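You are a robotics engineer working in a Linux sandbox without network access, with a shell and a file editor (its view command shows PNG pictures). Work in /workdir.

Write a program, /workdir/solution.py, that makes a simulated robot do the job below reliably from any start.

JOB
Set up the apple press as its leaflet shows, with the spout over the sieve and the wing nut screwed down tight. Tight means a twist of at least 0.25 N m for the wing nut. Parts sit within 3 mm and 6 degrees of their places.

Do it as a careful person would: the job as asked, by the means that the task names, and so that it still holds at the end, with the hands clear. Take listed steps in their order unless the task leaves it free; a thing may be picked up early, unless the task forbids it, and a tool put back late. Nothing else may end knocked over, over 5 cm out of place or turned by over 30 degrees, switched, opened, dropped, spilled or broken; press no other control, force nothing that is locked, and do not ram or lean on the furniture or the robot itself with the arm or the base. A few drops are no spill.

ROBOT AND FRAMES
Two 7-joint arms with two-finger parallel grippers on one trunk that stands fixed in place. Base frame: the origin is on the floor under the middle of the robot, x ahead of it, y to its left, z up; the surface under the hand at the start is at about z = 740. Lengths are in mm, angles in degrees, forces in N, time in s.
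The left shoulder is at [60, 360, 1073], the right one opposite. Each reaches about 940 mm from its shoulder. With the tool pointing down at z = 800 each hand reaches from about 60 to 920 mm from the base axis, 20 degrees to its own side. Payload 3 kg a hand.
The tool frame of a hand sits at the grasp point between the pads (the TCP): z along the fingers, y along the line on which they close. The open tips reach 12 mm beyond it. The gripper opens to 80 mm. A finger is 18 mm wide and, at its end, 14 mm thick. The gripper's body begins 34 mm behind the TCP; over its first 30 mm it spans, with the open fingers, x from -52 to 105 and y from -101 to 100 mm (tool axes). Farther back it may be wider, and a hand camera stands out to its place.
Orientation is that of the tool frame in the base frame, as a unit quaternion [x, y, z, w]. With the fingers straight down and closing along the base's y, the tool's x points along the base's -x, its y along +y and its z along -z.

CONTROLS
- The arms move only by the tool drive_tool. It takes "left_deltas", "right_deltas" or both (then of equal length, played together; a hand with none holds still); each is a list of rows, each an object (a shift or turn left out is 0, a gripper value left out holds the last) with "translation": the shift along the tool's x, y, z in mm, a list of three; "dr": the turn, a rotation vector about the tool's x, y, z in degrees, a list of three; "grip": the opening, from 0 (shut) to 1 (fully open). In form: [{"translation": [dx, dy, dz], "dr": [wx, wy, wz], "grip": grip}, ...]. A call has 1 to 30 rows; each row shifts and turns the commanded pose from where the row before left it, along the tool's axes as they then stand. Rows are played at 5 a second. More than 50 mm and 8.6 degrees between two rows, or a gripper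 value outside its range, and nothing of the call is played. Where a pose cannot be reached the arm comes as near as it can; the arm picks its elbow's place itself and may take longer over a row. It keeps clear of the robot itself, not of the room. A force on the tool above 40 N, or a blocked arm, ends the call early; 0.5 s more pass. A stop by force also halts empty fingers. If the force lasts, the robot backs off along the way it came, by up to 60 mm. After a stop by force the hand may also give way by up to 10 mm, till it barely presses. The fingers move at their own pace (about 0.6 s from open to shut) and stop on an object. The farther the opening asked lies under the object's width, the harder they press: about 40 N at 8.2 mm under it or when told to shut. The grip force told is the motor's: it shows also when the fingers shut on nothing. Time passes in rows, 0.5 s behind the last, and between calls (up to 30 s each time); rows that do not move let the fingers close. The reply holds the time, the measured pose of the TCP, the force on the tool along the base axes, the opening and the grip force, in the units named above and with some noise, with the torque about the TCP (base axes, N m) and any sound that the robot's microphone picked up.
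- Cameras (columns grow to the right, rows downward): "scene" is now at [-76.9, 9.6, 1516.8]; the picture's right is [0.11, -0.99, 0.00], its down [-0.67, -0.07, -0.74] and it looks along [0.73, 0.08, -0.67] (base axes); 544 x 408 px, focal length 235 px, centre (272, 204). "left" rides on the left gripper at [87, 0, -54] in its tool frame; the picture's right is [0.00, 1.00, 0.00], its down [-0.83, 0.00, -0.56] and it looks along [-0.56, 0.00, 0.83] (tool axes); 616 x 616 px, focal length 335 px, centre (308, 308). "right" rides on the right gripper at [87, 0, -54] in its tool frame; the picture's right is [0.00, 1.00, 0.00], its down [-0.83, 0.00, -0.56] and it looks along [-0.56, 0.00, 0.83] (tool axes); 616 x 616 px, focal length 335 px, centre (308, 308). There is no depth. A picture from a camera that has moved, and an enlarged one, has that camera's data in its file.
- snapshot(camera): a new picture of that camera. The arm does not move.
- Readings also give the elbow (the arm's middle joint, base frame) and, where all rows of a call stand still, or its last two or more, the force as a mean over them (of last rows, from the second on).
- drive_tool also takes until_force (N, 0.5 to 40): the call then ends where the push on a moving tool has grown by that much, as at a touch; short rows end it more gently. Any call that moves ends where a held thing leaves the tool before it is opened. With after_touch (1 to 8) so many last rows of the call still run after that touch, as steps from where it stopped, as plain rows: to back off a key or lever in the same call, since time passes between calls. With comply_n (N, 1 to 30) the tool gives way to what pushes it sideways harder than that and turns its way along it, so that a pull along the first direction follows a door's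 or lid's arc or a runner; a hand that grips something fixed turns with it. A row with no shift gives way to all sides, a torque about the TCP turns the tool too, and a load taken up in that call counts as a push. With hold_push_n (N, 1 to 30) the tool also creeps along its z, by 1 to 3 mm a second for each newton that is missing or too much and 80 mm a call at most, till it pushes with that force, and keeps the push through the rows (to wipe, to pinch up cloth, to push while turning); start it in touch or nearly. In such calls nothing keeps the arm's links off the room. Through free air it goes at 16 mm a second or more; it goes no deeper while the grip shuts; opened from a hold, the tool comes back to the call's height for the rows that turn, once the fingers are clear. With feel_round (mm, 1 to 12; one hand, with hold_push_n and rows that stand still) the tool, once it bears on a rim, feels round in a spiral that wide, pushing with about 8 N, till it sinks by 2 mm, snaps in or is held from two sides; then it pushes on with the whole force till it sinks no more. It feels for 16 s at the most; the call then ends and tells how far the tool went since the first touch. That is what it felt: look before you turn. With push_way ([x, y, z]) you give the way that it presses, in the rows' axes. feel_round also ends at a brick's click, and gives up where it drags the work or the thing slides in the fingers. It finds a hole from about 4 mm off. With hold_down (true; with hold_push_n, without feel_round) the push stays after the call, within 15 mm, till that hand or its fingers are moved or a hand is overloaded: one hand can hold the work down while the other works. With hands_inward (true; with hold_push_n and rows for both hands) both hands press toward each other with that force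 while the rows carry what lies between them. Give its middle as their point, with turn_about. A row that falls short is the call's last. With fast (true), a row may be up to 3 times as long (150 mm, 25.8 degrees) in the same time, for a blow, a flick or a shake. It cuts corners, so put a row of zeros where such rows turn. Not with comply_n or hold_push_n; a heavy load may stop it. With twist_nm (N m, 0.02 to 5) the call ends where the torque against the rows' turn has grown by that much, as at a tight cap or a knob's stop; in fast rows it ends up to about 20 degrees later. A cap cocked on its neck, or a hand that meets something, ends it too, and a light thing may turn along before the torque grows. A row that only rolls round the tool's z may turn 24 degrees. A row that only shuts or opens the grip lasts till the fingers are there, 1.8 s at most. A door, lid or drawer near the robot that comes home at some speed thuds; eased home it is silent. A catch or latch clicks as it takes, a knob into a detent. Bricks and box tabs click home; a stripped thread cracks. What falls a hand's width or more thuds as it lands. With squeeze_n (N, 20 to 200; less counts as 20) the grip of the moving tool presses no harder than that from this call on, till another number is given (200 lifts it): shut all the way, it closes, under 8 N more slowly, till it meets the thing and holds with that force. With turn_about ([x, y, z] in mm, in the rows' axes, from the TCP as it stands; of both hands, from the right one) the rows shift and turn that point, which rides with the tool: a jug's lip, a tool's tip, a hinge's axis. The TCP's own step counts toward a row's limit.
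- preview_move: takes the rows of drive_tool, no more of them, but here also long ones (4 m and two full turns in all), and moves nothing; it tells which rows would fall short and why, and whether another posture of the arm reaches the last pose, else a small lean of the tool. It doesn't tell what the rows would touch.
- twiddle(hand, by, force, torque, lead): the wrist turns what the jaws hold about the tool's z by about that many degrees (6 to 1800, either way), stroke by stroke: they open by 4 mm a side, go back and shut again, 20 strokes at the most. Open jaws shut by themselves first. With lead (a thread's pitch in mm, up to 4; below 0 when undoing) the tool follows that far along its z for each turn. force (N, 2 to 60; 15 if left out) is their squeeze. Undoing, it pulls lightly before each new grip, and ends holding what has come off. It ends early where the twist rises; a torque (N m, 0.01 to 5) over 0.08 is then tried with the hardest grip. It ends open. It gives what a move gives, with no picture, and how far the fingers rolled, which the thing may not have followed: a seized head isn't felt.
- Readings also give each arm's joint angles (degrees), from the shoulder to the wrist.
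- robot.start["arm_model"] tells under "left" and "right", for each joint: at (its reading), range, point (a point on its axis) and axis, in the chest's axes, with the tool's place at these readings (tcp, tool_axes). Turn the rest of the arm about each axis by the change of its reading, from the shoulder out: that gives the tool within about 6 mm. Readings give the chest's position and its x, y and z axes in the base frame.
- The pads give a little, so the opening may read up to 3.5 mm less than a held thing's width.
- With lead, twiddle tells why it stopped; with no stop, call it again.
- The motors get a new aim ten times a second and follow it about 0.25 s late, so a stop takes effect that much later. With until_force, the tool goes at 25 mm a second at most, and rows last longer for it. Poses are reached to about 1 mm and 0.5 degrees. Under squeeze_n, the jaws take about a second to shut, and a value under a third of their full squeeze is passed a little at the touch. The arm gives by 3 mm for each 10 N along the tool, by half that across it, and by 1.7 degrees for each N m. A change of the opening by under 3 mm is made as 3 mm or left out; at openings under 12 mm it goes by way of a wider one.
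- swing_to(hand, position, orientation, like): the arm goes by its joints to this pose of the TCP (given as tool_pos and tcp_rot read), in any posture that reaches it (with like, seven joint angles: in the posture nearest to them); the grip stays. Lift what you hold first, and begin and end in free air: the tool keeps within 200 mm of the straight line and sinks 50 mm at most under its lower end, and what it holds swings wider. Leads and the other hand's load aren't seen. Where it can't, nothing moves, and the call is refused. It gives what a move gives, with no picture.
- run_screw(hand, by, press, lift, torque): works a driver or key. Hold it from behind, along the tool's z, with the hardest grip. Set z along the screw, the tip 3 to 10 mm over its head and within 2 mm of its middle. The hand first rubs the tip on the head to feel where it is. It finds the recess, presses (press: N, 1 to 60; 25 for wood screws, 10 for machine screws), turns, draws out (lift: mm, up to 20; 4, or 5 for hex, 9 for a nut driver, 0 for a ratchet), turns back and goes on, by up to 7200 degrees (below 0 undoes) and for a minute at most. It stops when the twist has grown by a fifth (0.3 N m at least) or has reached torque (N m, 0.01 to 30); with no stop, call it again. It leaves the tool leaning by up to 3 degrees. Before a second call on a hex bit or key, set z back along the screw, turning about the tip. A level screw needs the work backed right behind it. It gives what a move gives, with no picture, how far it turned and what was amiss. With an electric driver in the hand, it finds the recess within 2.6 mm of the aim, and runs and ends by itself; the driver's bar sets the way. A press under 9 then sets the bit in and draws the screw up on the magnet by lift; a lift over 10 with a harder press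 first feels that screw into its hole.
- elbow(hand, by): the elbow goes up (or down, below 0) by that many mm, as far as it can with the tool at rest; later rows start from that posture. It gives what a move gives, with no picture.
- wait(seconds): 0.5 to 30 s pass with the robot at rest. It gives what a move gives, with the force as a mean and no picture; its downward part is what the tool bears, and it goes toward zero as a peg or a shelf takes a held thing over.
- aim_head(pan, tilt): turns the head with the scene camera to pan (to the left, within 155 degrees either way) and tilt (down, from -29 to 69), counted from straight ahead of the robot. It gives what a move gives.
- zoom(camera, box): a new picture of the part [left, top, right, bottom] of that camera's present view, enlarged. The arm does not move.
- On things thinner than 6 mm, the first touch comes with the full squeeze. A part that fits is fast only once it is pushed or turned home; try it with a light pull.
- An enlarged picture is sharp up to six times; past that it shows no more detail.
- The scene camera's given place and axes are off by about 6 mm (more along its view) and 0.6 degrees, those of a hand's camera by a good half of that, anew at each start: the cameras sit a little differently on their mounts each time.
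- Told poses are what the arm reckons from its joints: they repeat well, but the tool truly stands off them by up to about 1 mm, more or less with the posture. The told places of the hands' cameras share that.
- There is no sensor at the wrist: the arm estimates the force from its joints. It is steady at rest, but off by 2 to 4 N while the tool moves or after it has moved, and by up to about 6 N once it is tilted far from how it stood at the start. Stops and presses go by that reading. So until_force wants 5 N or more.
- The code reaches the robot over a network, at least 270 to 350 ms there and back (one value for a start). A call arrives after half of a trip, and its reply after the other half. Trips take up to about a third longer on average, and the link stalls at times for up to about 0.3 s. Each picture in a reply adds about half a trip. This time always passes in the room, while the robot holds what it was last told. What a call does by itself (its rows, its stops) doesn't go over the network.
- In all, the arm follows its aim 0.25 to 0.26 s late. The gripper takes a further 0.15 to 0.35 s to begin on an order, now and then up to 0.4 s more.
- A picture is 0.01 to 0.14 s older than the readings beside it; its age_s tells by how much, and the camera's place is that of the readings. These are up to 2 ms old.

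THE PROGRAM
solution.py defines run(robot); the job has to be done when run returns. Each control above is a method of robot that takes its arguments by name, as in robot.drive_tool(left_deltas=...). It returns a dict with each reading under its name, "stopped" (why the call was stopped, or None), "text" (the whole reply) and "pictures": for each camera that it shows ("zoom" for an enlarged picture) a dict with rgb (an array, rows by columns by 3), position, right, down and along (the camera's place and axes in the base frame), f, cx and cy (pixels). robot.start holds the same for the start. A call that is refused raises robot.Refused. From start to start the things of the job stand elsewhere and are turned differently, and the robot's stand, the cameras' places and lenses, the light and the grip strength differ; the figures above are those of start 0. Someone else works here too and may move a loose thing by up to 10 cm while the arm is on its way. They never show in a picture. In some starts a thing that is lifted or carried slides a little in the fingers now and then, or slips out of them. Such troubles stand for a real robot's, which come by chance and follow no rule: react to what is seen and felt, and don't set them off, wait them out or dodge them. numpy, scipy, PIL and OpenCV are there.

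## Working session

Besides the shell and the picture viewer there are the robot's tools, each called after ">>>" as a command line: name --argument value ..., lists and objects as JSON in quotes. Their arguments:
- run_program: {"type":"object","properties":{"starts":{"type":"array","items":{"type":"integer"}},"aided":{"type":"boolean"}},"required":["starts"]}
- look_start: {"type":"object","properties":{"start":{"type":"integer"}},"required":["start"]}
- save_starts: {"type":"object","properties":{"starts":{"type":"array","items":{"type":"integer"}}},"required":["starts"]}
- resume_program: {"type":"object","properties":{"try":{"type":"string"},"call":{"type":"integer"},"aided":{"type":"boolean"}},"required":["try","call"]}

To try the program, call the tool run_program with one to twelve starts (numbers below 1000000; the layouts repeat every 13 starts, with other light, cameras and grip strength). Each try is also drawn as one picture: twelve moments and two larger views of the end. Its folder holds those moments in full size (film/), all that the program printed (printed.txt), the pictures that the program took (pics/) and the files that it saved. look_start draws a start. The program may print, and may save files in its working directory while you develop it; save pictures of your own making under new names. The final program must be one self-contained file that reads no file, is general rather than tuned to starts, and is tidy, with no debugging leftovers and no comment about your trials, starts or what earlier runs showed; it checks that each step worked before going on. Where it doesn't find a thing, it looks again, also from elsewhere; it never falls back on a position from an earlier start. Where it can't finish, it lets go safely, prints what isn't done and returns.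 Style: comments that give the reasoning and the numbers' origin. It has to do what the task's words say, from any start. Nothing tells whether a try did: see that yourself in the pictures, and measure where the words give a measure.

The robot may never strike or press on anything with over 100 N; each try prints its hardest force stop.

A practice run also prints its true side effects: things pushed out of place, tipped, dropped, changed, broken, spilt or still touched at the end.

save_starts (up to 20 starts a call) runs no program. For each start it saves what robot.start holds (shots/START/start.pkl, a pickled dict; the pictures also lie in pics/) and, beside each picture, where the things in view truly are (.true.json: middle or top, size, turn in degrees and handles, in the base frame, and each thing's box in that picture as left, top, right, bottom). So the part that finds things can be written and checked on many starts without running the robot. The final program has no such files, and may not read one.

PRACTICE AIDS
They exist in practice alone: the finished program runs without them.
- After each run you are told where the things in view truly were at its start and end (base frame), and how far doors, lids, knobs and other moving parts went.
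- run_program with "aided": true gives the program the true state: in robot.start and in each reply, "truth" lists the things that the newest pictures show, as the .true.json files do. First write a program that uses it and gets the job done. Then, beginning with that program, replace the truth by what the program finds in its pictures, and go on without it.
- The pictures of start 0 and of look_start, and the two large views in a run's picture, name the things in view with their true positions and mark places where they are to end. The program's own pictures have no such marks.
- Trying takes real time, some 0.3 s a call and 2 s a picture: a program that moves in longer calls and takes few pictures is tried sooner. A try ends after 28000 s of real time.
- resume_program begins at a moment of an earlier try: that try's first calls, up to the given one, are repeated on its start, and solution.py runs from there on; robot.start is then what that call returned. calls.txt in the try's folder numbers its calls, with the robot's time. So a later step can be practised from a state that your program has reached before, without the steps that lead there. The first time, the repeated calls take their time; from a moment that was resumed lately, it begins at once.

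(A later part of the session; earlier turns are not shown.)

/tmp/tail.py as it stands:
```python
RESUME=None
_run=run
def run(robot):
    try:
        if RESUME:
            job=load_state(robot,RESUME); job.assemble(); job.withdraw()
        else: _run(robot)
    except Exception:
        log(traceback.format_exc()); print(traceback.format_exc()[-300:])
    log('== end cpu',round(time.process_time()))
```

>>> run_program --starts '[136,137,138,139,140,141,142,143,144,145,146,147]' --aided true

```text
start 136: the program ran to its end; ended at 1839 s after 695 calls; force stops 0; side effects: none; picture: runs/070_start136/film.png
truly, at the start (base frame, mm): press stand middle [595.0, 104.0, 873.0], turned -88.0 degrees; juice beaker middle [516.0, 264.0, 765.0], turned -101.0 degrees; juice sieve middle [827.0, 326.0, 753.0], turned 124.0 degrees; drip pan middle [666.0, 341.0, 751.0], turned -99.0 degrees; slatted cage middle [740.0, -86.0, 780.0], turned -166.0 degrees; apple pulp bag middle [717.0, 511.0, 776.0], turned 134.0 degrees; half-moon board middle [637.0, -245.0, 756.0], turned -95.0 degrees; apple pulp bag middle [958.0, 343.0, 776.0], turned 2.0 degrees; half-moon board middle [696.0, -429.0, 756.0], turned -147.0 degrees; pressing block middle [790.0, 81.0, 750.0], turned -24.0 degrees; pressing block middle [533.0, -253.0, 750.0], turned -166.0 degrees; pressing block middle [620.0, -111.0, 750.0], turned -69.0 degrees; pressing block middle [759.0, -255.0, 750.0], turned 169.0 degrees; pressure plate middle [513.0, -346.0, 750.0], turned 137.0 degrees; wing nut middle [526.0, 383.0, 755.0], turned -83.0 degrees
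truly, at the end (base frame, mm): press stand middle [595.0, 104.0, 873.0], turned -88.0 degrees; juice beaker middle [522.0, 103.0, 783.0], turned -130.0 degrees; juice sieve middle [522.0, 103.0, 803.0], turned 111.0 degrees; drip pan middle [613.0, 105.0, 831.0], turned -89.0 degrees; slatted cage middle [625.0, 105.0, 863.0], turned -18.0 degrees; apple pulp bag middle [598.0, 105.0, 859.0], turned 91.0 degrees; half-moon board middle [599.0, 104.0, 911.0], turned 91.0 degrees; apple pulp bag middle [652.0, 106.0, 859.0], turned -89.0 degrees; half-moon board middle [652.0, 105.0, 911.0], turned -89.0 degrees; pressing block middle [602.0, 104.0, 957.0], turned 92.0 degrees; pressing block middle [625.0, 129.0, 937.0], turned 2.0 degrees; pressing block middle [649.0, 105.0, 957.0], turned -88.0 degrees; pressing block middle [625.0, 82.0, 937.0], turned -178.0 degrees; pressure plate middle [626.0, 104.0, 977.0], turned -116.0 degrees; wing nut middle [625.0, 105.0, 1007.0], turned -51.0 degrees
Looking again: a cage slipped out of the fingers.
Looking again: a block slipped out of the fingers.
Looking again: a wing nut does not seem to be in its place.
The press is set up and the nut is tight.

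start 137: the program ran to its end; ended at 2782 s after 1017 calls; force stops 0; side effects: none; picture: runs/070_start137/film.png
truly, at the start (base frame, mm): press stand middle [606.0, 54.0, 873.0], turned -91.0 degrees; juice beaker middle [515.0, 220.0, 765.0], turned -60.0 degrees; juice sieve middle [542.0, 338.0, 753.0], turned 28.0 degrees; drip pan middle [696.0, 268.0, 751.0], turned 164.0 degrees; slatted cage middle [757.0, -142.0, 780.0], turned -26.0 degrees; apple pulp bag middle [600.0, 532.0, 776.0], turned 110.0 degrees; half-moon board middle [596.0, -216.0, 756.0], turned 82.0 degrees; apple pulp bag middle [805.0, 498.0, 776.0], turned 78.0 degrees; half-moon board middle [735.0, -295.0, 756.0], turned -1.0 degrees; pressing block middle [823.0, 34.0, 750.0], turned 6.0 degrees; pressing block middle [507.0, -129.0, 750.0], turned 1.0 degrees; pressing block middle [510.0, -231.0, 750.0], turned 69.0 degrees; pressing block middle [612.0, -451.0, 750.0], turned 123.0 degrees; pressure plate middle [488.0, -348.0, 750.0], turned 0.0 degrees; wing nut middle [460.0, 396.0, 755.0], turned 96.0 degrees
truly, at the end (base frame, mm): press stand middle [606.0, 54.0, 873.0], turned -91.0 degrees; juice beaker middle [533.0, 55.0, 783.0], turned -39.0 degrees; juice sieve middle [533.0, 56.0, 803.0], turned -93.0 degrees; drip pan middle [624.0, 53.0, 831.0], turned -92.0 degrees; slatted cage middle [635.0, 53.0, 863.0], turned 179.0 degrees; apple pulp bag middle [662.0, 53.0, 859.0], turned -91.0 degrees; half-moon board middle [608.0, 53.0, 911.0], turned 89.0 degrees; half-moon board middle [663.0, 52.0, 911.0], turned -91.0 degrees; pressing block middle [613.0, 53.0, 957.0], turned -91.0 degrees; pressing block middle [636.0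, 29.0, 937.0], turned -1.0 degrees; pressing block middle [636.0, 76.0, 937.0], turned 179.0 degrees; pressing block middle [659.0, 51.0, 957.0], turned 89.0 degrees; pressure plate middle [636.0, 52.0, 977.0], turned 104.0 degrees; wing nut middle [472.0, 101.0, 756.0], turned -103.0 degrees
Looking again: the fingers met something on their way to a beaker.
Looking again: a drip pan was not where it had been.
Looking again: a pulp bag slipped out of the fingers.
Looking again: a pulp bag slipped out of the fingers.
Looking again: a half-moon board slipped out of the fingers.
Looking again: a block slipped out of the fingers.
Looking again: a wing nut slipped out of the fingers.
Looking again: a wing nut slipped out of the fingers.
Looking again: no hand can get at a wing nut.
Looking again: no hand can get at a wing nut.
Looking again: no hand can get at a wing nut.
Looking again: no hand can get at a wing nut.
Giving up: no hand can get at a wing nut. Not done: placing a wing nut, tightening the nut.

start 138: the program ran to its end; ended at 1295 s after 521 calls; force stops 0; side effects: none; picture: runs/070_start138/film.png
truly, at the start (base frame, mm): press stand middle [619.0, 42.0, 873.0], turned -91.0 degrees; juice beaker middle [621.0, 210.0, 765.0], turned -100.0 degrees; juice sieve middle [530.0, 240.0, 753.0], turned 0.0 degrees; drip pan middle [836.0, 259.0, 751.0], turned 78.0 degrees; slatted cage middle [850.0, -63.0, 780.0], turned -73.0 degrees; apple pulp bag middle [674.0, 330.0, 776.0], turned -108.0 degrees; half-moon board middle [687.0, -252.0, 756.0], turned -94.0 degrees; apple pulp bag middle [871.0, 443.0, 776.0], turned 109.0 degrees; half-moon board middle [877.0, -289.0, 756.0], turned 126.0 degrees; pressing block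 middle [571.0, -105.0, 750.0], turned -90.0 degrees; pressing block middle [593.0, -480.0, 750.0], turned 63.0 degrees; pressing block middle [591.0, -365.0, 750.0], turned 81.0 degrees; pressing block middle [547.0, -223.0, 750.0], turned 78.0 degrees; pressure plate middle [733.0, -458.0, 750.0], turned -62.0 degrees; wing nut middle [581.0, 505.0, 755.0], turned -2.0 degrees
truly, at the end (base frame, mm): press stand middle [667.0, 88.0, 873.0], turned -92.0 degrees; juice beaker middle [594.0, 90.0, 783.0], turned -88.0 degrees; juice sieve middle [594.0, 89.0, 803.0], turned -33.0 degrees; drip pan middle [685.0, 87.0, 831.0], turned -92.0 degrees; slatted cage middle [696.0, 86.0, 863.0], turned -56.0 degrees; apple pulp bag middle [670.0, 89.0, 859.0], turned 88.0 degrees; half-moon board middle [671.0, 87.0, 911.0], turned 88.0 degrees; apple pulp bag middle [725.0, 86.0, 859.0], turned -92.0 degrees; half-moon board middle [725.0, 84.0, 911.0], turned -93.0 degrees; pressing block middle [720.0, 85.0, 957.0], turned -94.0 degrees; pressing block middle [697.0, 63.0, 937.0], turned 176.0 degrees; pressing block middle [676.0, 87.0, 957.0], turned 87.0 degrees; pressing block middle [699.0, 109.0, 937.0], turned 177.0 degrees; pressure plate middle [697.0, 86.0, 977.0], turned -20.0 degrees; wing nut middle [697.0, 87.0, 1007.0], turned 95.0 degrees
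The press is set up and the nut is tight.

start 139: the program ran to its end; ended at 1458 s after 589 calls; force stops 0; side effects: none; picture: runs/070_start139/film.png
truly, at the start (base frame, mm): press stand middle [594.0, 63.0, 873.0], turned -96.0 degrees; juice beaker middle [555.0, 371.0, 765.0], turned -180.0 degrees; juice sieve middle [481.0, 217.0, 753.0], turned 142.0 degrees; drip pan middle [694.0, 269.0, 751.0], turned -91.0 degrees; slatted cage middle [755.0, -123.0, 780.0], turned 84.0 degrees; apple pulp bag middle [637.0, 501.0, 776.0], turned 148.0 degrees; half-moon board middle [639.0, -340.0, 756.0], turned -87.0 degrees; apple pulp bag middle [769.0, 432.0, 776.0], turned 112.0 degrees; half-moon board middle [842.0, -260.0, 756.0], turned 34.0 degrees; pressing block middle [613.0, -239.0, 750.0], turned 153.0 degrees; pressing block middle [720.0, -459.0, 750.0], turned -155.0 degrees; pressing block middle [635.0, -110.0, 750.0], turned -84.0 degrees; pressing block middle [527.0, -148.0, 750.0], turned 156.0 degrees; pressure plate middle [554.0, -343.0, 750.0], turned -93.0 degrees; wing nut middle [530.0, 495.0, 755.0], turned -84.0 degrees
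truly, at the end (base frame, mm): press stand middle [594.0, 63.0, 873.0], turned -96.0 degrees; juice beaker middle [522.0, 72.0, 783.0], turned 174.0 degrees; juice sieve middle [522.0, 71.0, 803.0], turned 106.0 degrees; drip pan middle [612.0, 61.0, 831.0], turned -96.0 degrees; slatted cage middle [624.0, 60.0, 863.0], turned 102.0 degrees; apple pulp bag middle [598.0, 64.0, 859.0], turned 84.0 degrees; half-moon board middle [598.0, 62.0, 911.0], turned 84.0 degrees; apple pulp bag middle [650.0, 57.0, 859.0], turned -96.0 degrees; half-moon board middle [652.0, 58.0, 911.0], turned -96.0 degrees; pressing block middle [628.0, 84.0, 937.0], turned -6.0 degrees; pressing block middle [647.0, 57.0, 957.0], turned -96.0 degrees; pressing block middle [602.0, 62.0, 957.0], turned -96.0 degrees; pressing block middle [623.0, 38.0, 937.0], turned -6.0 degrees; pressure plate middle [625.0, 60.0, 977.0], turned -169.0 degrees; wing nut middle [624.0, 60.0, 1007.0], turned -91.0 degrees
Looking again: a pressure plate slipped out of the fingers.
Looking again: a pressure plate slipped out of the fingers.
The press is set up and the nut is tight.

start 140: the program ran to its end; ended at 1332 s after 539 calls; force stops 0; side effects: none; picture: runs/070_start140/film.png
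truly, at the start (base frame, mm): press stand middle [577.0, 53.0, 873.0], turned -86.0 degrees; juice beaker middle [505.0, 498.0, 765.0], turned 88.0 degrees; juice sieve middle [542.0, 291.0, 753.0], turned -93.0 degrees; drip pan middle [785.0, 258.0, 751.0], turned -94.0 degrees; slatted cage middle [791.0, -159.0, 780.0], turned 42.0 degrees; apple pulp bag middle [619.0, 197.0, 776.0], turned -177.0 degrees; half-moon board middle [671.0, -472.0, 756.0], turned -176.0 degrees; apple pulp bag middle [754.0, 432.0, 776.0], turned 110.0 degrees; half-moon board middle [775.0, -357.0, 756.0], turned 101.0 degrees; pressing block middle [493.0, -146.0, 750.0], turned -85.0 degrees; pressing block middle [454.0, -254.0, 750.0], turned -81.0 degrees; pressing block middle [587.0, -175.0, 750.0], turned 134.0 degrees; pressing block middle [609.0, -285.0, 750.0], turned 115.0 degrees; pressure plate middle [511.0, -379.0, 750.0], turned 161.0 degrees; wing nut middle [583.0, 456.0, 755.0], turned 90.0 degrees
truly, at the end (base frame, mm): press stand middle [577.0, 53.0, 873.0], turned -86.0 degrees; juice beaker middle [504.0, 48.0, 783.0], turned -43.0 degrees; juice sieve middle [503.0, 48.0, 803.0], turned -74.0 degrees; drip pan middle [595.0, 55.0, 831.0], turned -86.0 degrees; slatted cage middle [606.0, 56.0, 863.0], turned 76.0 degrees; apple pulp bag middle [633.0, 57.0, 859.0], turned -86.0 degrees; half-moon board middle [634.0, 56.0, 911.0], turned -86.0 degrees; apple pulp bag middle [579.0, 54.0, 859.0], turned 94.0 degrees; half-moon board middle [580.0, 53.0, 911.0], turned 94.0 degrees; pressing block middle [605.0, 78.0, 937.0], turned 3.0 degrees; pressing block middle [629.0, 57.0, 957.0], turned -87.0 degrees; pressing block middle [609.0,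 33.0, 937.0], turned 4.0 degrees; pressing block middle [584.0, 53.0, 957.0], turned 93.0 degrees; pressure plate middle [606.0, 55.0, 977.0], turned -121.0 degrees; wing nut middle [607.0, 55.0, 1007.0], turned -87.0 degrees
Looking again: a pulp bag slipped out of the fingers.
The press is set up and the nut is tight.

start 141: the program ran to its end; ended at 1164 s after 462 calls; force stops 0; side effects: none; picture: runs/070_start141/film.png
truly, at the start (base frame, mm): press stand middle [666.0, 89.0, 873.0], turned -90.0 degrees; juice beaker middle [525.0, 244.0, 765.0], turned 20.0 degrees; juice sieve middle [523.0, 375.0, 753.0], turned 129.0 degrees; drip pan middle [698.0, 300.0, 751.0], turned -82.0 degrees; slatted cage middle [706.0, -125.0, 780.0], turned -15.0 degrees; apple pulp bag middle [644.0, 474.0, 776.0], turned -91.0 degrees; half-moon board middle [647.0, -288.0, 756.0], turned -83.0 degrees; apple pulp bag middle [861.0, 468.0, 776.0], turned 163.0 degrees; half-moon board middle [730.0, -343.0, 756.0], turned 86.0 degrees; pressing block middle [513.0, -66.0, 750.0], turned -106.0 degrees; pressing block middle [503.0, -192.0, 750.0], turned -168.0 degrees; pressing block middle [460.0, -282.0, 750.0], turned 85.0 degrees; pressing block middle [578.0, -383.0, 750.0], turned -10.0 degrees; pressure plate middle [545.0, -278.0, 750.0], turned -151.0 degrees; wing nut middle [505.0, 486.0, 755.0], turned -101.0 degrees
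truly, at the end (base frame, mm): press stand middle [666.0, 89.0, 873.0], turned -90.0 degrees; juice beaker middle [593.0, 90.0, 783.0], turned -11.0 degrees; juice sieve middle [594.0, 90.0, 803.0], turned 9.0 degrees; drip pan middle [683.0, 89.0, 831.0], turned -90.0 degrees; slatted cage middle [695.0, 89.0, 863.0], turned 36.0 degrees; apple pulp bag middle [667.0, 89.0, 859.0], turned 88.0 degrees; half-moon board middle [669.0, 89.0, 911.0], turned 89.0 degrees; apple pulp bag middle [722.0, 89.0, 859.0], turned -90.0 degrees; half-moon board middle [723.0, 89.0, 911.0], turned -91.0 degrees; pressing block middle [672.0, 89.0, 957.0], turned -91.0 degrees; pressing block middle [719.0, 90.0, 957.0], turned 90.0 degrees; pressing block middle [697.0, 112.0, 937.0], turned 179.0 degrees; pressure plate middle [695.0, 90.0, 977.0], turned -136.0 degrees; wing nut middle [696.0, 89.0, 1007.0], turned -80.0 degrees
The press is set up and the nut is tight.

start 142: the program ran to its end; ended at 1107 s after 436 calls; force stops 0; side effects: none; picture: runs/070_start142/film.png
truly, at the start (base frame, mm): press stand middle [641.0, -30.0, 873.0], turned 94.0 degrees; juice beaker middle [517.0, 218.0, 765.0], turned 31.0 degrees; juice sieve middle [756.0, 347.0, 753.0], turned -83.0 degrees; drip pan middle [798.0, 210.0, 751.0], turned 91.0 degrees; slatted cage middle [756.0, -214.0, 780.0], turned -4.0 degrees; apple pulp bag middle [632.0, 215.0, 776.0], turned 75.0 degrees; half-moon board middle [662.0, -442.0, 756.0], turned -162.0 degrees; apple pulp bag middle [817.0, 465.0, 776.0], turned -146.0 degrees; half-moon board middle [867.0, -362.0, 756.0], turned 79.0 degrees; pressing block middle [639.0, -236.0, 750.0], turned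 99.0 degrees; pressing block middle [468.0, -21.0, 750.0], turned 103.0 degrees; pressing block middle [517.0, -188.0, 750.0], turned 111.0 degrees; pressing block middle [580.0, -289.0, 750.0], turned -80.0 degrees; pressure plate middle [460.0, -478.0, 750.0], turned -121.0 degrees; wing nut middle [620.0, 411.0, 755.0], turned -160.0 degrees
truly, at the end (base frame, mm): press stand middle [641.0, -30.0, 873.0], turned 94.0 degrees; juice beaker middle [714.0, -24.0, 783.0], turned 110.0 degrees; juice sieve middle [714.0, -23.0, 803.0], turned 131.0 degrees; drip pan middle [622.0, -32.0, 831.0], turned 95.0 degrees; slatted cage middle [610.0, -32.0, 863.0], turned 40.0 degrees; apple pulp bag middle [583.0, -34.0, 859.0], turned 93.0 degrees; half-moon board middle [639.0, -30.0, 911.0], turned -86.0 degrees; apple pulp bag middle [638.0, -29.0, 859.0], turned -85.0 degrees; half-moon board middle [583.0, -34.0, 911.0], turned 94.0 degrees; pressing block middle [609.0, -9.0, 937.0], turned 5.0 degrees; pressing block middle [634.0, -30.0, 957.0], turned 95.0 degrees; pressing block middle [587.0, -34.0, 957.0], turned -85.0 degrees; pressing block middle [612.0, -55.0, 937.0], turned -175.0 degrees; pressure plate middle [611.0, -33.0, 977.0], turned -40.0 degrees; wing nut middle [611.0, -32.0, 1007.0], turned -97.0 degrees
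The press is set up and the nut is tight.

start 143: the program ran to its end; ended at 1401 s after 514 calls; force stops 0; side effects: none; picture: runs/070_start143/film.png
truly, at the start (base frame, mm): press stand middle [657.0, 27.0, 873.0], turned -89.0 degrees; juice beaker middle [592.0, 168.0, 765.0], turned -175.0 degrees; juice sieve middle [576.0, 280.0, 753.0], turned -87.0 degrees; drip pan middle [747.0, 256.0, 751.0], turned 79.0 degrees; slatted cage middle [761.0, -158.0, 780.0], turned -16.0 degrees; apple pulp bag middle [638.0, 513.0, 776.0], turned -144.0 degrees; half-moon board middle [703.0, -326.0, 756.0], turned -89.0 degrees; apple pulp bag middle [833.0, 457.0, 776.0], turned -78.0 degrees; half-moon board middle [902.0, -286.0, 756.0], turned 115.0 degrees; pressing block middle [506.0, -28.0, 750.0], turned 89.0 degrees; pressing block middle [853.0, -28.0, 750.0], turned -32.0 degrees; pressing block middle [581.0, -236.0, 750.0], turned -11.0 degrees; pressing block middle [921.0, -165.0, 750.0], turned 107.0 degrees; pressure plate middle [615.0, -357.0, 750.0], turned 101.0 degrees; wing nut middle [520.0, 455.0, 755.0], turned 87.0 degrees
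truly, at the end (base frame, mm): press stand middle [657.0, 27.0, 873.0], turned -89.0 degrees; juice beaker middle [584.0, 25.0, 783.0], turned 141.0 degrees; juice sieve middle [585.0, 25.0, 803.0], turned -70.0 degrees; drip pan middle [676.0, 27.0, 831.0], turned -88.0 degrees; slatted cage middle [686.0, 28.0, 863.0], turned -143.0 degrees; apple pulp bag middle [660.0, 27.0, 859.0], turned 92.0 degrees; half-moon board middle [658.0, 26.0, 911.0], turned 91.0 degrees; apple pulp bag middle [715.0, 29.0, 859.0], turned -89.0 degrees; half-moon board middle [714.0, 27.0, 911.0], turned -90.0 degrees; pressing block middle [687.0, 6.0, 937.0], turned 2.0 degrees; pressing block middle [710.0, 27.0, 957.0], turned 92.0 degrees; pressing block middle [686.0, 52.0, 937.0], turned -178.0 degrees; pressing block middle [664.0, 26.0, 957.0], turned 92.0 degrees; pressure plate middle [687.0, 27.0, 977.0], turned 132.0 degrees; wing nut middle [687.0, 27.0, 1007.0], turned -40.0 degrees
The press is set up and the nut is tight.

start 144: the program ran to its end; ended at 1934 s after 758 calls; force stops 0; side effects: none; picture: runs/070_start144/film.png
truly, at the start (base frame, mm): press stand middle [580.0, 90.0, 873.0], turned -96.0 degrees; juice beaker middle [794.0, 203.0, 765.0], turned -84.0 degrees; juice sieve middle [495.0, 487.0, 753.0], turned 29.0 degrees; drip pan middle [645.0, 325.0, 751.0], turned -91.0 degrees; slatted cage middle [839.0, -210.0, 780.0], turned -39.0 degrees; apple pulp bag middle [623.0, 566.0, 776.0], turned -42.0 degrees; half-moon board middle [593.0, -390.0, 756.0], turned -63.0 degrees; apple pulp bag middle [802.0, 571.0, 776.0], turned -120.0 degrees; half-moon board middle [797.0, 91.0, 756.0], turned -14.0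 degrees; pressing block middle [495.0, -322.0, 750.0], turned -95.0 degrees; pressing block middle [534.0, -108.0, 750.0], turned -27.0 degrees; pressing block middle [604.0, -188.0, 750.0], turned 92.0 degrees; pressing block middle [689.0, -95.0, 750.0], turned 50.0 degrees; pressure plate middle [485.0, -204.0, 750.0], turned 6.0 degrees; wing nut middle [475.0, 274.0, 755.0], turned -128.0 degrees
truly, at the end (base frame, mm): press stand middle [580.0, 90.0, 873.0], turned -96.0 degrees; juice beaker middle [507.0, 99.0, 783.0], turned -94.0 degrees; juice sieve middle [507.0, 98.0, 803.0], turned -2.0 degrees; drip pan middle [599.0, 89.0, 831.0], turned -96.0 degrees; slatted cage middle [610.0, 88.0, 863.0], turned -43.0 degrees; apple pulp bag middle [584.0, 92.0, 859.0], turned 84.0 degrees; half-moon board middle [584.0, 89.0, 911.0], turned 83.0 degrees; half-moon board middle [638.0, 85.0, 911.0], turned -96.0 degrees; pressing block middle [588.0, 89.0, 957.0], turned -97.0 degrees; pressing block middle [613.0, 111.0, 937.0], turned 173.0 degrees; pressing block middle [608.0, 65.0, 937.0], turned 173.0 degrees; pressing block middle [633.0, 84.0, 957.0], turned 83.0 degrees; pressure plate middle [611.0, 88.0, 977.0], turned 44.0 degrees; wing nut middle [610.0, 87.0, 1007.0], turned -123.0 degrees
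Looking again: the fingers did not close on a beaker as they should.
Looking again: a sieve slipped out of the fingers.
Looking again: a pulp bag slipped out of the fingers.
Looking again: the fingers did not close on a wing nut as they should.
The press is set up and the nut is tight.

start 145: the program ran to its end; ended at 1291 s after 508 calls; force stops 0; side effects: none; picture: runs/070_start145/film.png
truly, at the start (base frame, mm): press stand middle [594.0, 8.0, 873.0], turned -92.0 degrees; juice beaker middle [496.0, 167.0, 765.0], turned -99.0 degrees; juice sieve middle [535.0, 293.0, 753.0], turned -80.0 degrees; drip pan middle [678.0, 230.0, 751.0], turned -91.0 degrees; slatted cage middle [747.0, -192.0, 780.0], turned -64.0 degrees; apple pulp bag middle [674.0, 384.0, 776.0], turned -72.0 degrees; half-moon board middle [747.0, -500.0, 756.0], turned 62.0 degrees; apple pulp bag middle [823.0, 362.0, 776.0], turned -76.0 degrees; half-moon board middle [681.0, -343.0, 756.0], turned -164.0 degrees; pressing block middle [552.0, -148.0, 750.0], turned 180.0 degrees; pressing block middle [510.0, -394.0, 750.0], turned -27.0 degrees; pressing block middle [522.0, -237.0, 750.0], turned 51.0 degrees; pressing block middle [553.0, -316.0, 750.0], turned 6.0 degrees; pressure plate middle [556.0, -522.0, 750.0], turned 84.0 degrees; wing nut middle [513.0, 447.0, 755.0], turned 115.0 degrees
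truly, at the end (base frame, mm): press stand middle [594.0, 8.0, 873.0], turned -92.0 degrees; juice beaker middle [521.0, 11.0, 783.0], turned -131.0 degrees; juice sieve middle [521.0, 10.0, 803.0], turned 159.0 degrees; drip pan middle [613.0, 8.0, 831.0], turned -91.0 degrees; slatted cage middle [624.0, 8.0, 863.0], turned 17.0 degrees; apple pulp bag middle [597.0, 9.0, 859.0], turned 89.0 degrees; half-moon board middle [596.0, 8.0, 911.0], turned 88.0 degrees; apple pulp bag middle [652.0, 7.0, 859.0], turned -91.0 degrees; half-moon board middle [652.0, 6.0, 911.0], turned -92.0 degrees; pressing block middle [601.0, 8.0, 957.0], turned -92.0 degrees; pressing block middle [647.0, 7.0, 957.0], turned 89.0 degrees; pressing block middle [623.0, -15.0, 937.0], turned -2.0 degrees; pressing block middle [625.0, 32.0, 937.0], turned 178.0 degrees; pressure plate middle [624.0, 8.0, 977.0], turned 127.0 degrees; wing nut middle [624.0, 8.0, 1007.0], turned 93.0 degrees
Looking again: a cage slipped out of the fingers.
The press is set up and the nut is tight.

start 146: the program ran to its end; ended at 1608 s after 630 calls; force stops 0; side effects: none; picture: runs/070_start146/film.png
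truly, at the start (base frame, mm): press stand middle [625.0, 120.0, 873.0], turned 90.0 degrees; juice beaker middle [536.0, 307.0, 765.0], turned 79.0 degrees; juice sieve middle [540.0, 445.0, 753.0], turned -80.0 degrees; drip pan middle [698.0, 354.0, 751.0], turned -97.0 degrees; slatted cage middle [783.0, -52.0, 780.0], turned -93.0 degrees; apple pulp bag middle [736.0, 544.0, 776.0], turned -94.0 degrees; half-moon board middle [659.0, -282.0, 756.0], turned 3.0 degrees; apple pulp bag middle [923.0, 422.0, 776.0], turned -98.0 degrees; half-moon board middle [836.0, 156.0, 756.0], turned 29.0 degrees; pressing block middle [684.0, -194.0, 750.0], turned 54.0 degrees; pressing block middle [674.0, -86.0, 750.0], turned -113.0 degrees; pressing block middle [853.0, -183.0, 750.0], turned -44.0 degrees; pressing block middle [758.0, -363.0, 750.0], turned 8.0 degrees; pressure plate middle [577.0, -182.0, 750.0], turned -132.0 degrees; wing nut middle [646.0, 560.0, 755.0], turned 150.0 degrees
truly, at the end (base frame, mm): press stand middle [625.0, 120.0, 873.0], turned 90.0 degrees; juice beaker middle [698.0, 120.0, 783.0], turned 109.0 degrees; juice sieve middle [698.0, 120.0, 803.0], turned -64.0 degrees; drip pan middle [608.0, 120.0, 831.0], turned 91.0 degrees; slatted cage middle [595.0, 119.0, 863.0], turned 144.0 degrees; apple pulp bag middle [623.0, 121.0, 859.0], turned -90.0 degrees; half-moon board middle [622.0, 119.0, 911.0], turned -90.0 degrees; apple pulp bag middle [569.0, 121.0, 859.0], turned 91.0 degrees; half-moon board middle [569.0, 119.0, 911.0], turned 90.0 degrees; pressing block middle [595.0, 96.0, 937.0], turned -179.0 degrees; pressing block middle [618.0, 119.0, 957.0], turned -90.0 degrees; pressing block middle [594.0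, 143.0, 937.0], turned 0.0 degrees; pressing block middle [572.0, 119.0, 957.0], turned 90.0 degrees; pressure plate middle [595.0, 119.0, 977.0], turned -104.0 degrees; wing nut middle [595.0, 120.0, 1007.0], turned 109.0 degrees
Looking again: a drip pan slipped out of the fingers.
Looking again: a block slipped out of the fingers.
Looking again: a wing nut slipped out of the fingers.
The press is set up and the nut is tight.

start 147: the program ran to its end; ended at 1816 s after 686 calls; force stops 0; side effects: none; picture: runs/070_start147/film.png
truly, at the start (base frame, mm): press stand middle [655.0, 90.0, 873.0], turned -90.0 degrees; juice beaker middle [564.0, 260.0, 765.0], turned 38.0 degrees; juice sieve middle [564.0, 358.0, 753.0], turned 175.0 degrees; drip pan middle [723.0, 329.0, 751.0], turned -94.0 degrees; slatted cage middle [742.0, -99.0, 780.0], turned -96.0 degrees; apple pulp bag middle [682.0, 553.0, 776.0], turned -127.0 degrees; half-moon board middle [703.0, -240.0, 756.0], turned 134.0 degrees; apple pulp bag middle [896.0, 482.0, 776.0], turned -177.0 degrees; half-moon board middle [828.0, -296.0, 756.0], turned -77.0 degrees; pressing block middle [577.0, -49.0, 750.0], turned -8.0 degrees; pressing block middle [815.0, 38.0, 750.0], turned -83.0 degrees; pressing block middle [565.0, -158.0, 750.0], turned -51.0 degrees; pressing block middle [555.0, -341.0, 750.0], turned 125.0 degrees; pressure plate middle [706.0, -352.0, 750.0], turned -90.0 degrees; wing nut middle [563.0, 514.0, 755.0], turned -130.0 degrees; press leaflet middle [998.0, 53.0, 873.0], turned -81.0 degrees
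truly, at the end (base frame, mm): press stand middle [655.0, 90.0, 873.0], turned -90.0 degrees; juice beaker middle [582.0, 90.0, 783.0], turned 12.0 degrees; juice sieve middle [582.0, 89.0, 803.0], turned 176.0 degrees; drip pan middle [674.0, 89.0, 831.0], turned -87.0 degrees; slatted cage middle [686.0, 89.0, 863.0], turned -72.0 degrees; apple pulp bag middle [658.0, 90.0, 859.0], turned 90.0 degrees; half-moon board middle [658.0, 89.0, 911.0], turned 90.0 degrees; half-moon board middle [713.0, 89.0, 911.0], turned -90.0 degrees; pressing block middle [685.0, 66.0, 937.0], turned -1.0 degrees; pressing block middle [663.0, 89.0, 957.0], turned -90.0 degrees; pressing block middle [709.0, 89.0, 957.0], turned 89.0 degrees; pressing block middle [686.0, 112.0, 937.0], turned 0.0 degrees; pressure plate middle [685.0, 89.0, 977.0], turned -45.0 degrees; wing nut middle [685.0, 90.0, 1007.0], turned -118.0 degrees
Looking again: the fingers did not close on a beaker as they should.
Looking again: a pulp bag is wedged askew between the fingers, and would spring aside.
Looking again: a block slipped out of the fingers.
The press is set up and the nut is tight.
```

```bash
cd /workdir; grep -n "STATE\|TROUBLE\|== take\|== drag\|!! confirm" runs/070_start137/log.txt | tail -26 | cut -c1-190; f=$(ls runs/070_start137/pics/*zoom.png | tail -12 | head -12); echo $f | tr ' ' '\n' | tail -3; grep -c calib runs/070_start138/log.txt; grep calib runs/070_start138/log.txt
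```

```text
1358:STATE 738
1359:== take pressure plate right g3 cost=0.1 from [ 487.63 -347.89  740.01] yaw 180 to [635.21  53.46 967.31] yaw -76 cpu=228
1399:STATE 757
1400:== take wing nut left g10 cost=0.7 from [439.16 393.61 755.02] yaw -84 to [635.56  53.36 997.19] yaw -46 cpu=232
1417:TROUBLE advance a wing nut slipped out of the fingers
1418:STATE 766
1446:!! confirm wing nut (array([458.75, 345.88, 760.35]), 89, array([ 0.  , -0.02,  1.  ])) truth ([459.0, 346.0, 760.0], 0)
1499:STATE 815
1500:== take wing nut left g200 cost=1.3 from [458.39 345.83 740.35] yaw -87 to [635.56  53.36 997.19] yaw -121 cpu=274
1519:TROUBLE advance a wing nut slipped out of the fingers
1520:STATE 825
1558:!! confirm wing nut (array([471.86, 101.1 , 756.46]), 18, array([-0.3 , -0.95,  0.07])) truth ([472.0, 101.0, 756.0], 86)
1611:STATE 882
1612:TROUBLE advance no hand can get at a wing nut
1613:STATE 882
1666:STATE 915
1667:TROUBLE advance no hand can get at a wing nut
1668:STATE 915
1721:STATE 948
1722:TROUBLE advance no hand can get at a wing nut
1723:STATE 948
1776:STATE 981
1777:TROUBLE advance no hand can get at a wing nut
1778:STATE 981
1831:STATE 1014
1832:TROUBLE advance no hand can get at a wing nut
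runs/070_start137/pics/972_zoom.png
runs/070_start137/pics/975_zoom.png
runs/070_start137/pics/979_zoom.png
3
calib [-0.68 -1.64 -0.27 -0.01  0.15  0.24] [650.49  41.1  739.91] -2.0113081439380487 0.29290804573103113
calib [-0.89 -3.23 -1.79  0.12  0.2  -0.19] [697.15  86.38 740.16] -2.212231271717487 0.8842036590875308
calib [ 2.11  0.48  1.6   0.13 -0.37 -0.49] [697.16  86.78 740.2 ] -2.0919684261374307 0.9101488761648103
```

```bash
cd /workdir && ls runs | tail -5 && wc -l src/*.py && cat dev/mk.sh && cat dev/dry.py
```

```text
070_start143
070_start144
070_start145
070_start146
070_start147
   234 src/a_geom.py
   112 src/b_shapes.py
    54 src/c_kinds.py
   430 src/d_vision.py
   210 src/e_arm.py
   298 src/f_plan.py
  1010 src/g_job.py
  2348 total
#!/bin/bash
# mk.sh tail [run call]
cd /workdir; cp dev/$1.py /tmp/tail.py
if [ -n "$2" ]; then f=$(ls /workdir/runs/$2*/state_$3.pkl); sed -i "s#^RESUME=None#RESUME='$f'#" /tmp/tail.py; fi
python3 dev/build.py dev/x_log.py /tmp/tail.py && python3 -m pyflakes solution.py 2>/dev/null | grep -v redefinition; python3 -c "import ast;ast.parse(open('solution.py').read())"
# dry.py run:state ...   plays the planner on from a saved state, until one more step is built
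__name__='x'; exec(open('/workdir/dev/kin.py').read())
ALLK={k.name:k for k in (STAND,)+PARTS}
def dry_state(path):
    st=pickle.load(open(path,'rb')); robot=Mock(st['start']); job=Dry(robot); robot.job=job; job.out=[]
    job.things=[Thing(ALLK[n],T) for n,T in st['things']]; job.built=[job.things[k] for k in st['built']]
    job.stand=job.things[0]; job.top,job.clutter=st['top'],st['clutter']
    for a in job.arms: a.stand=job.stand.pose; a.drive([a.home])
    return job
for arg in sys.argv[1:]:
    r,n=arg.split(':'); job=dry_state(glob.glob(f'/workdir/runs/{r}*/state_{n}.pkl')[0]); k=len(job.built); t=time.time(); res='many'
    for _ in range(6):
        try: job.advance()
        except Trouble as e:
            job.out.append(str(e)[:20])
            if len(job.out)>2 and job.out[-1]==job.out[-2] or any(a.held for a in job.arms): res='FAIL '+str(e); break
        if len(job.built)>k: res='ok'; break
    print(arg,res,f'{time.time()-t:.0f}s',*job.out,flush=True)
```

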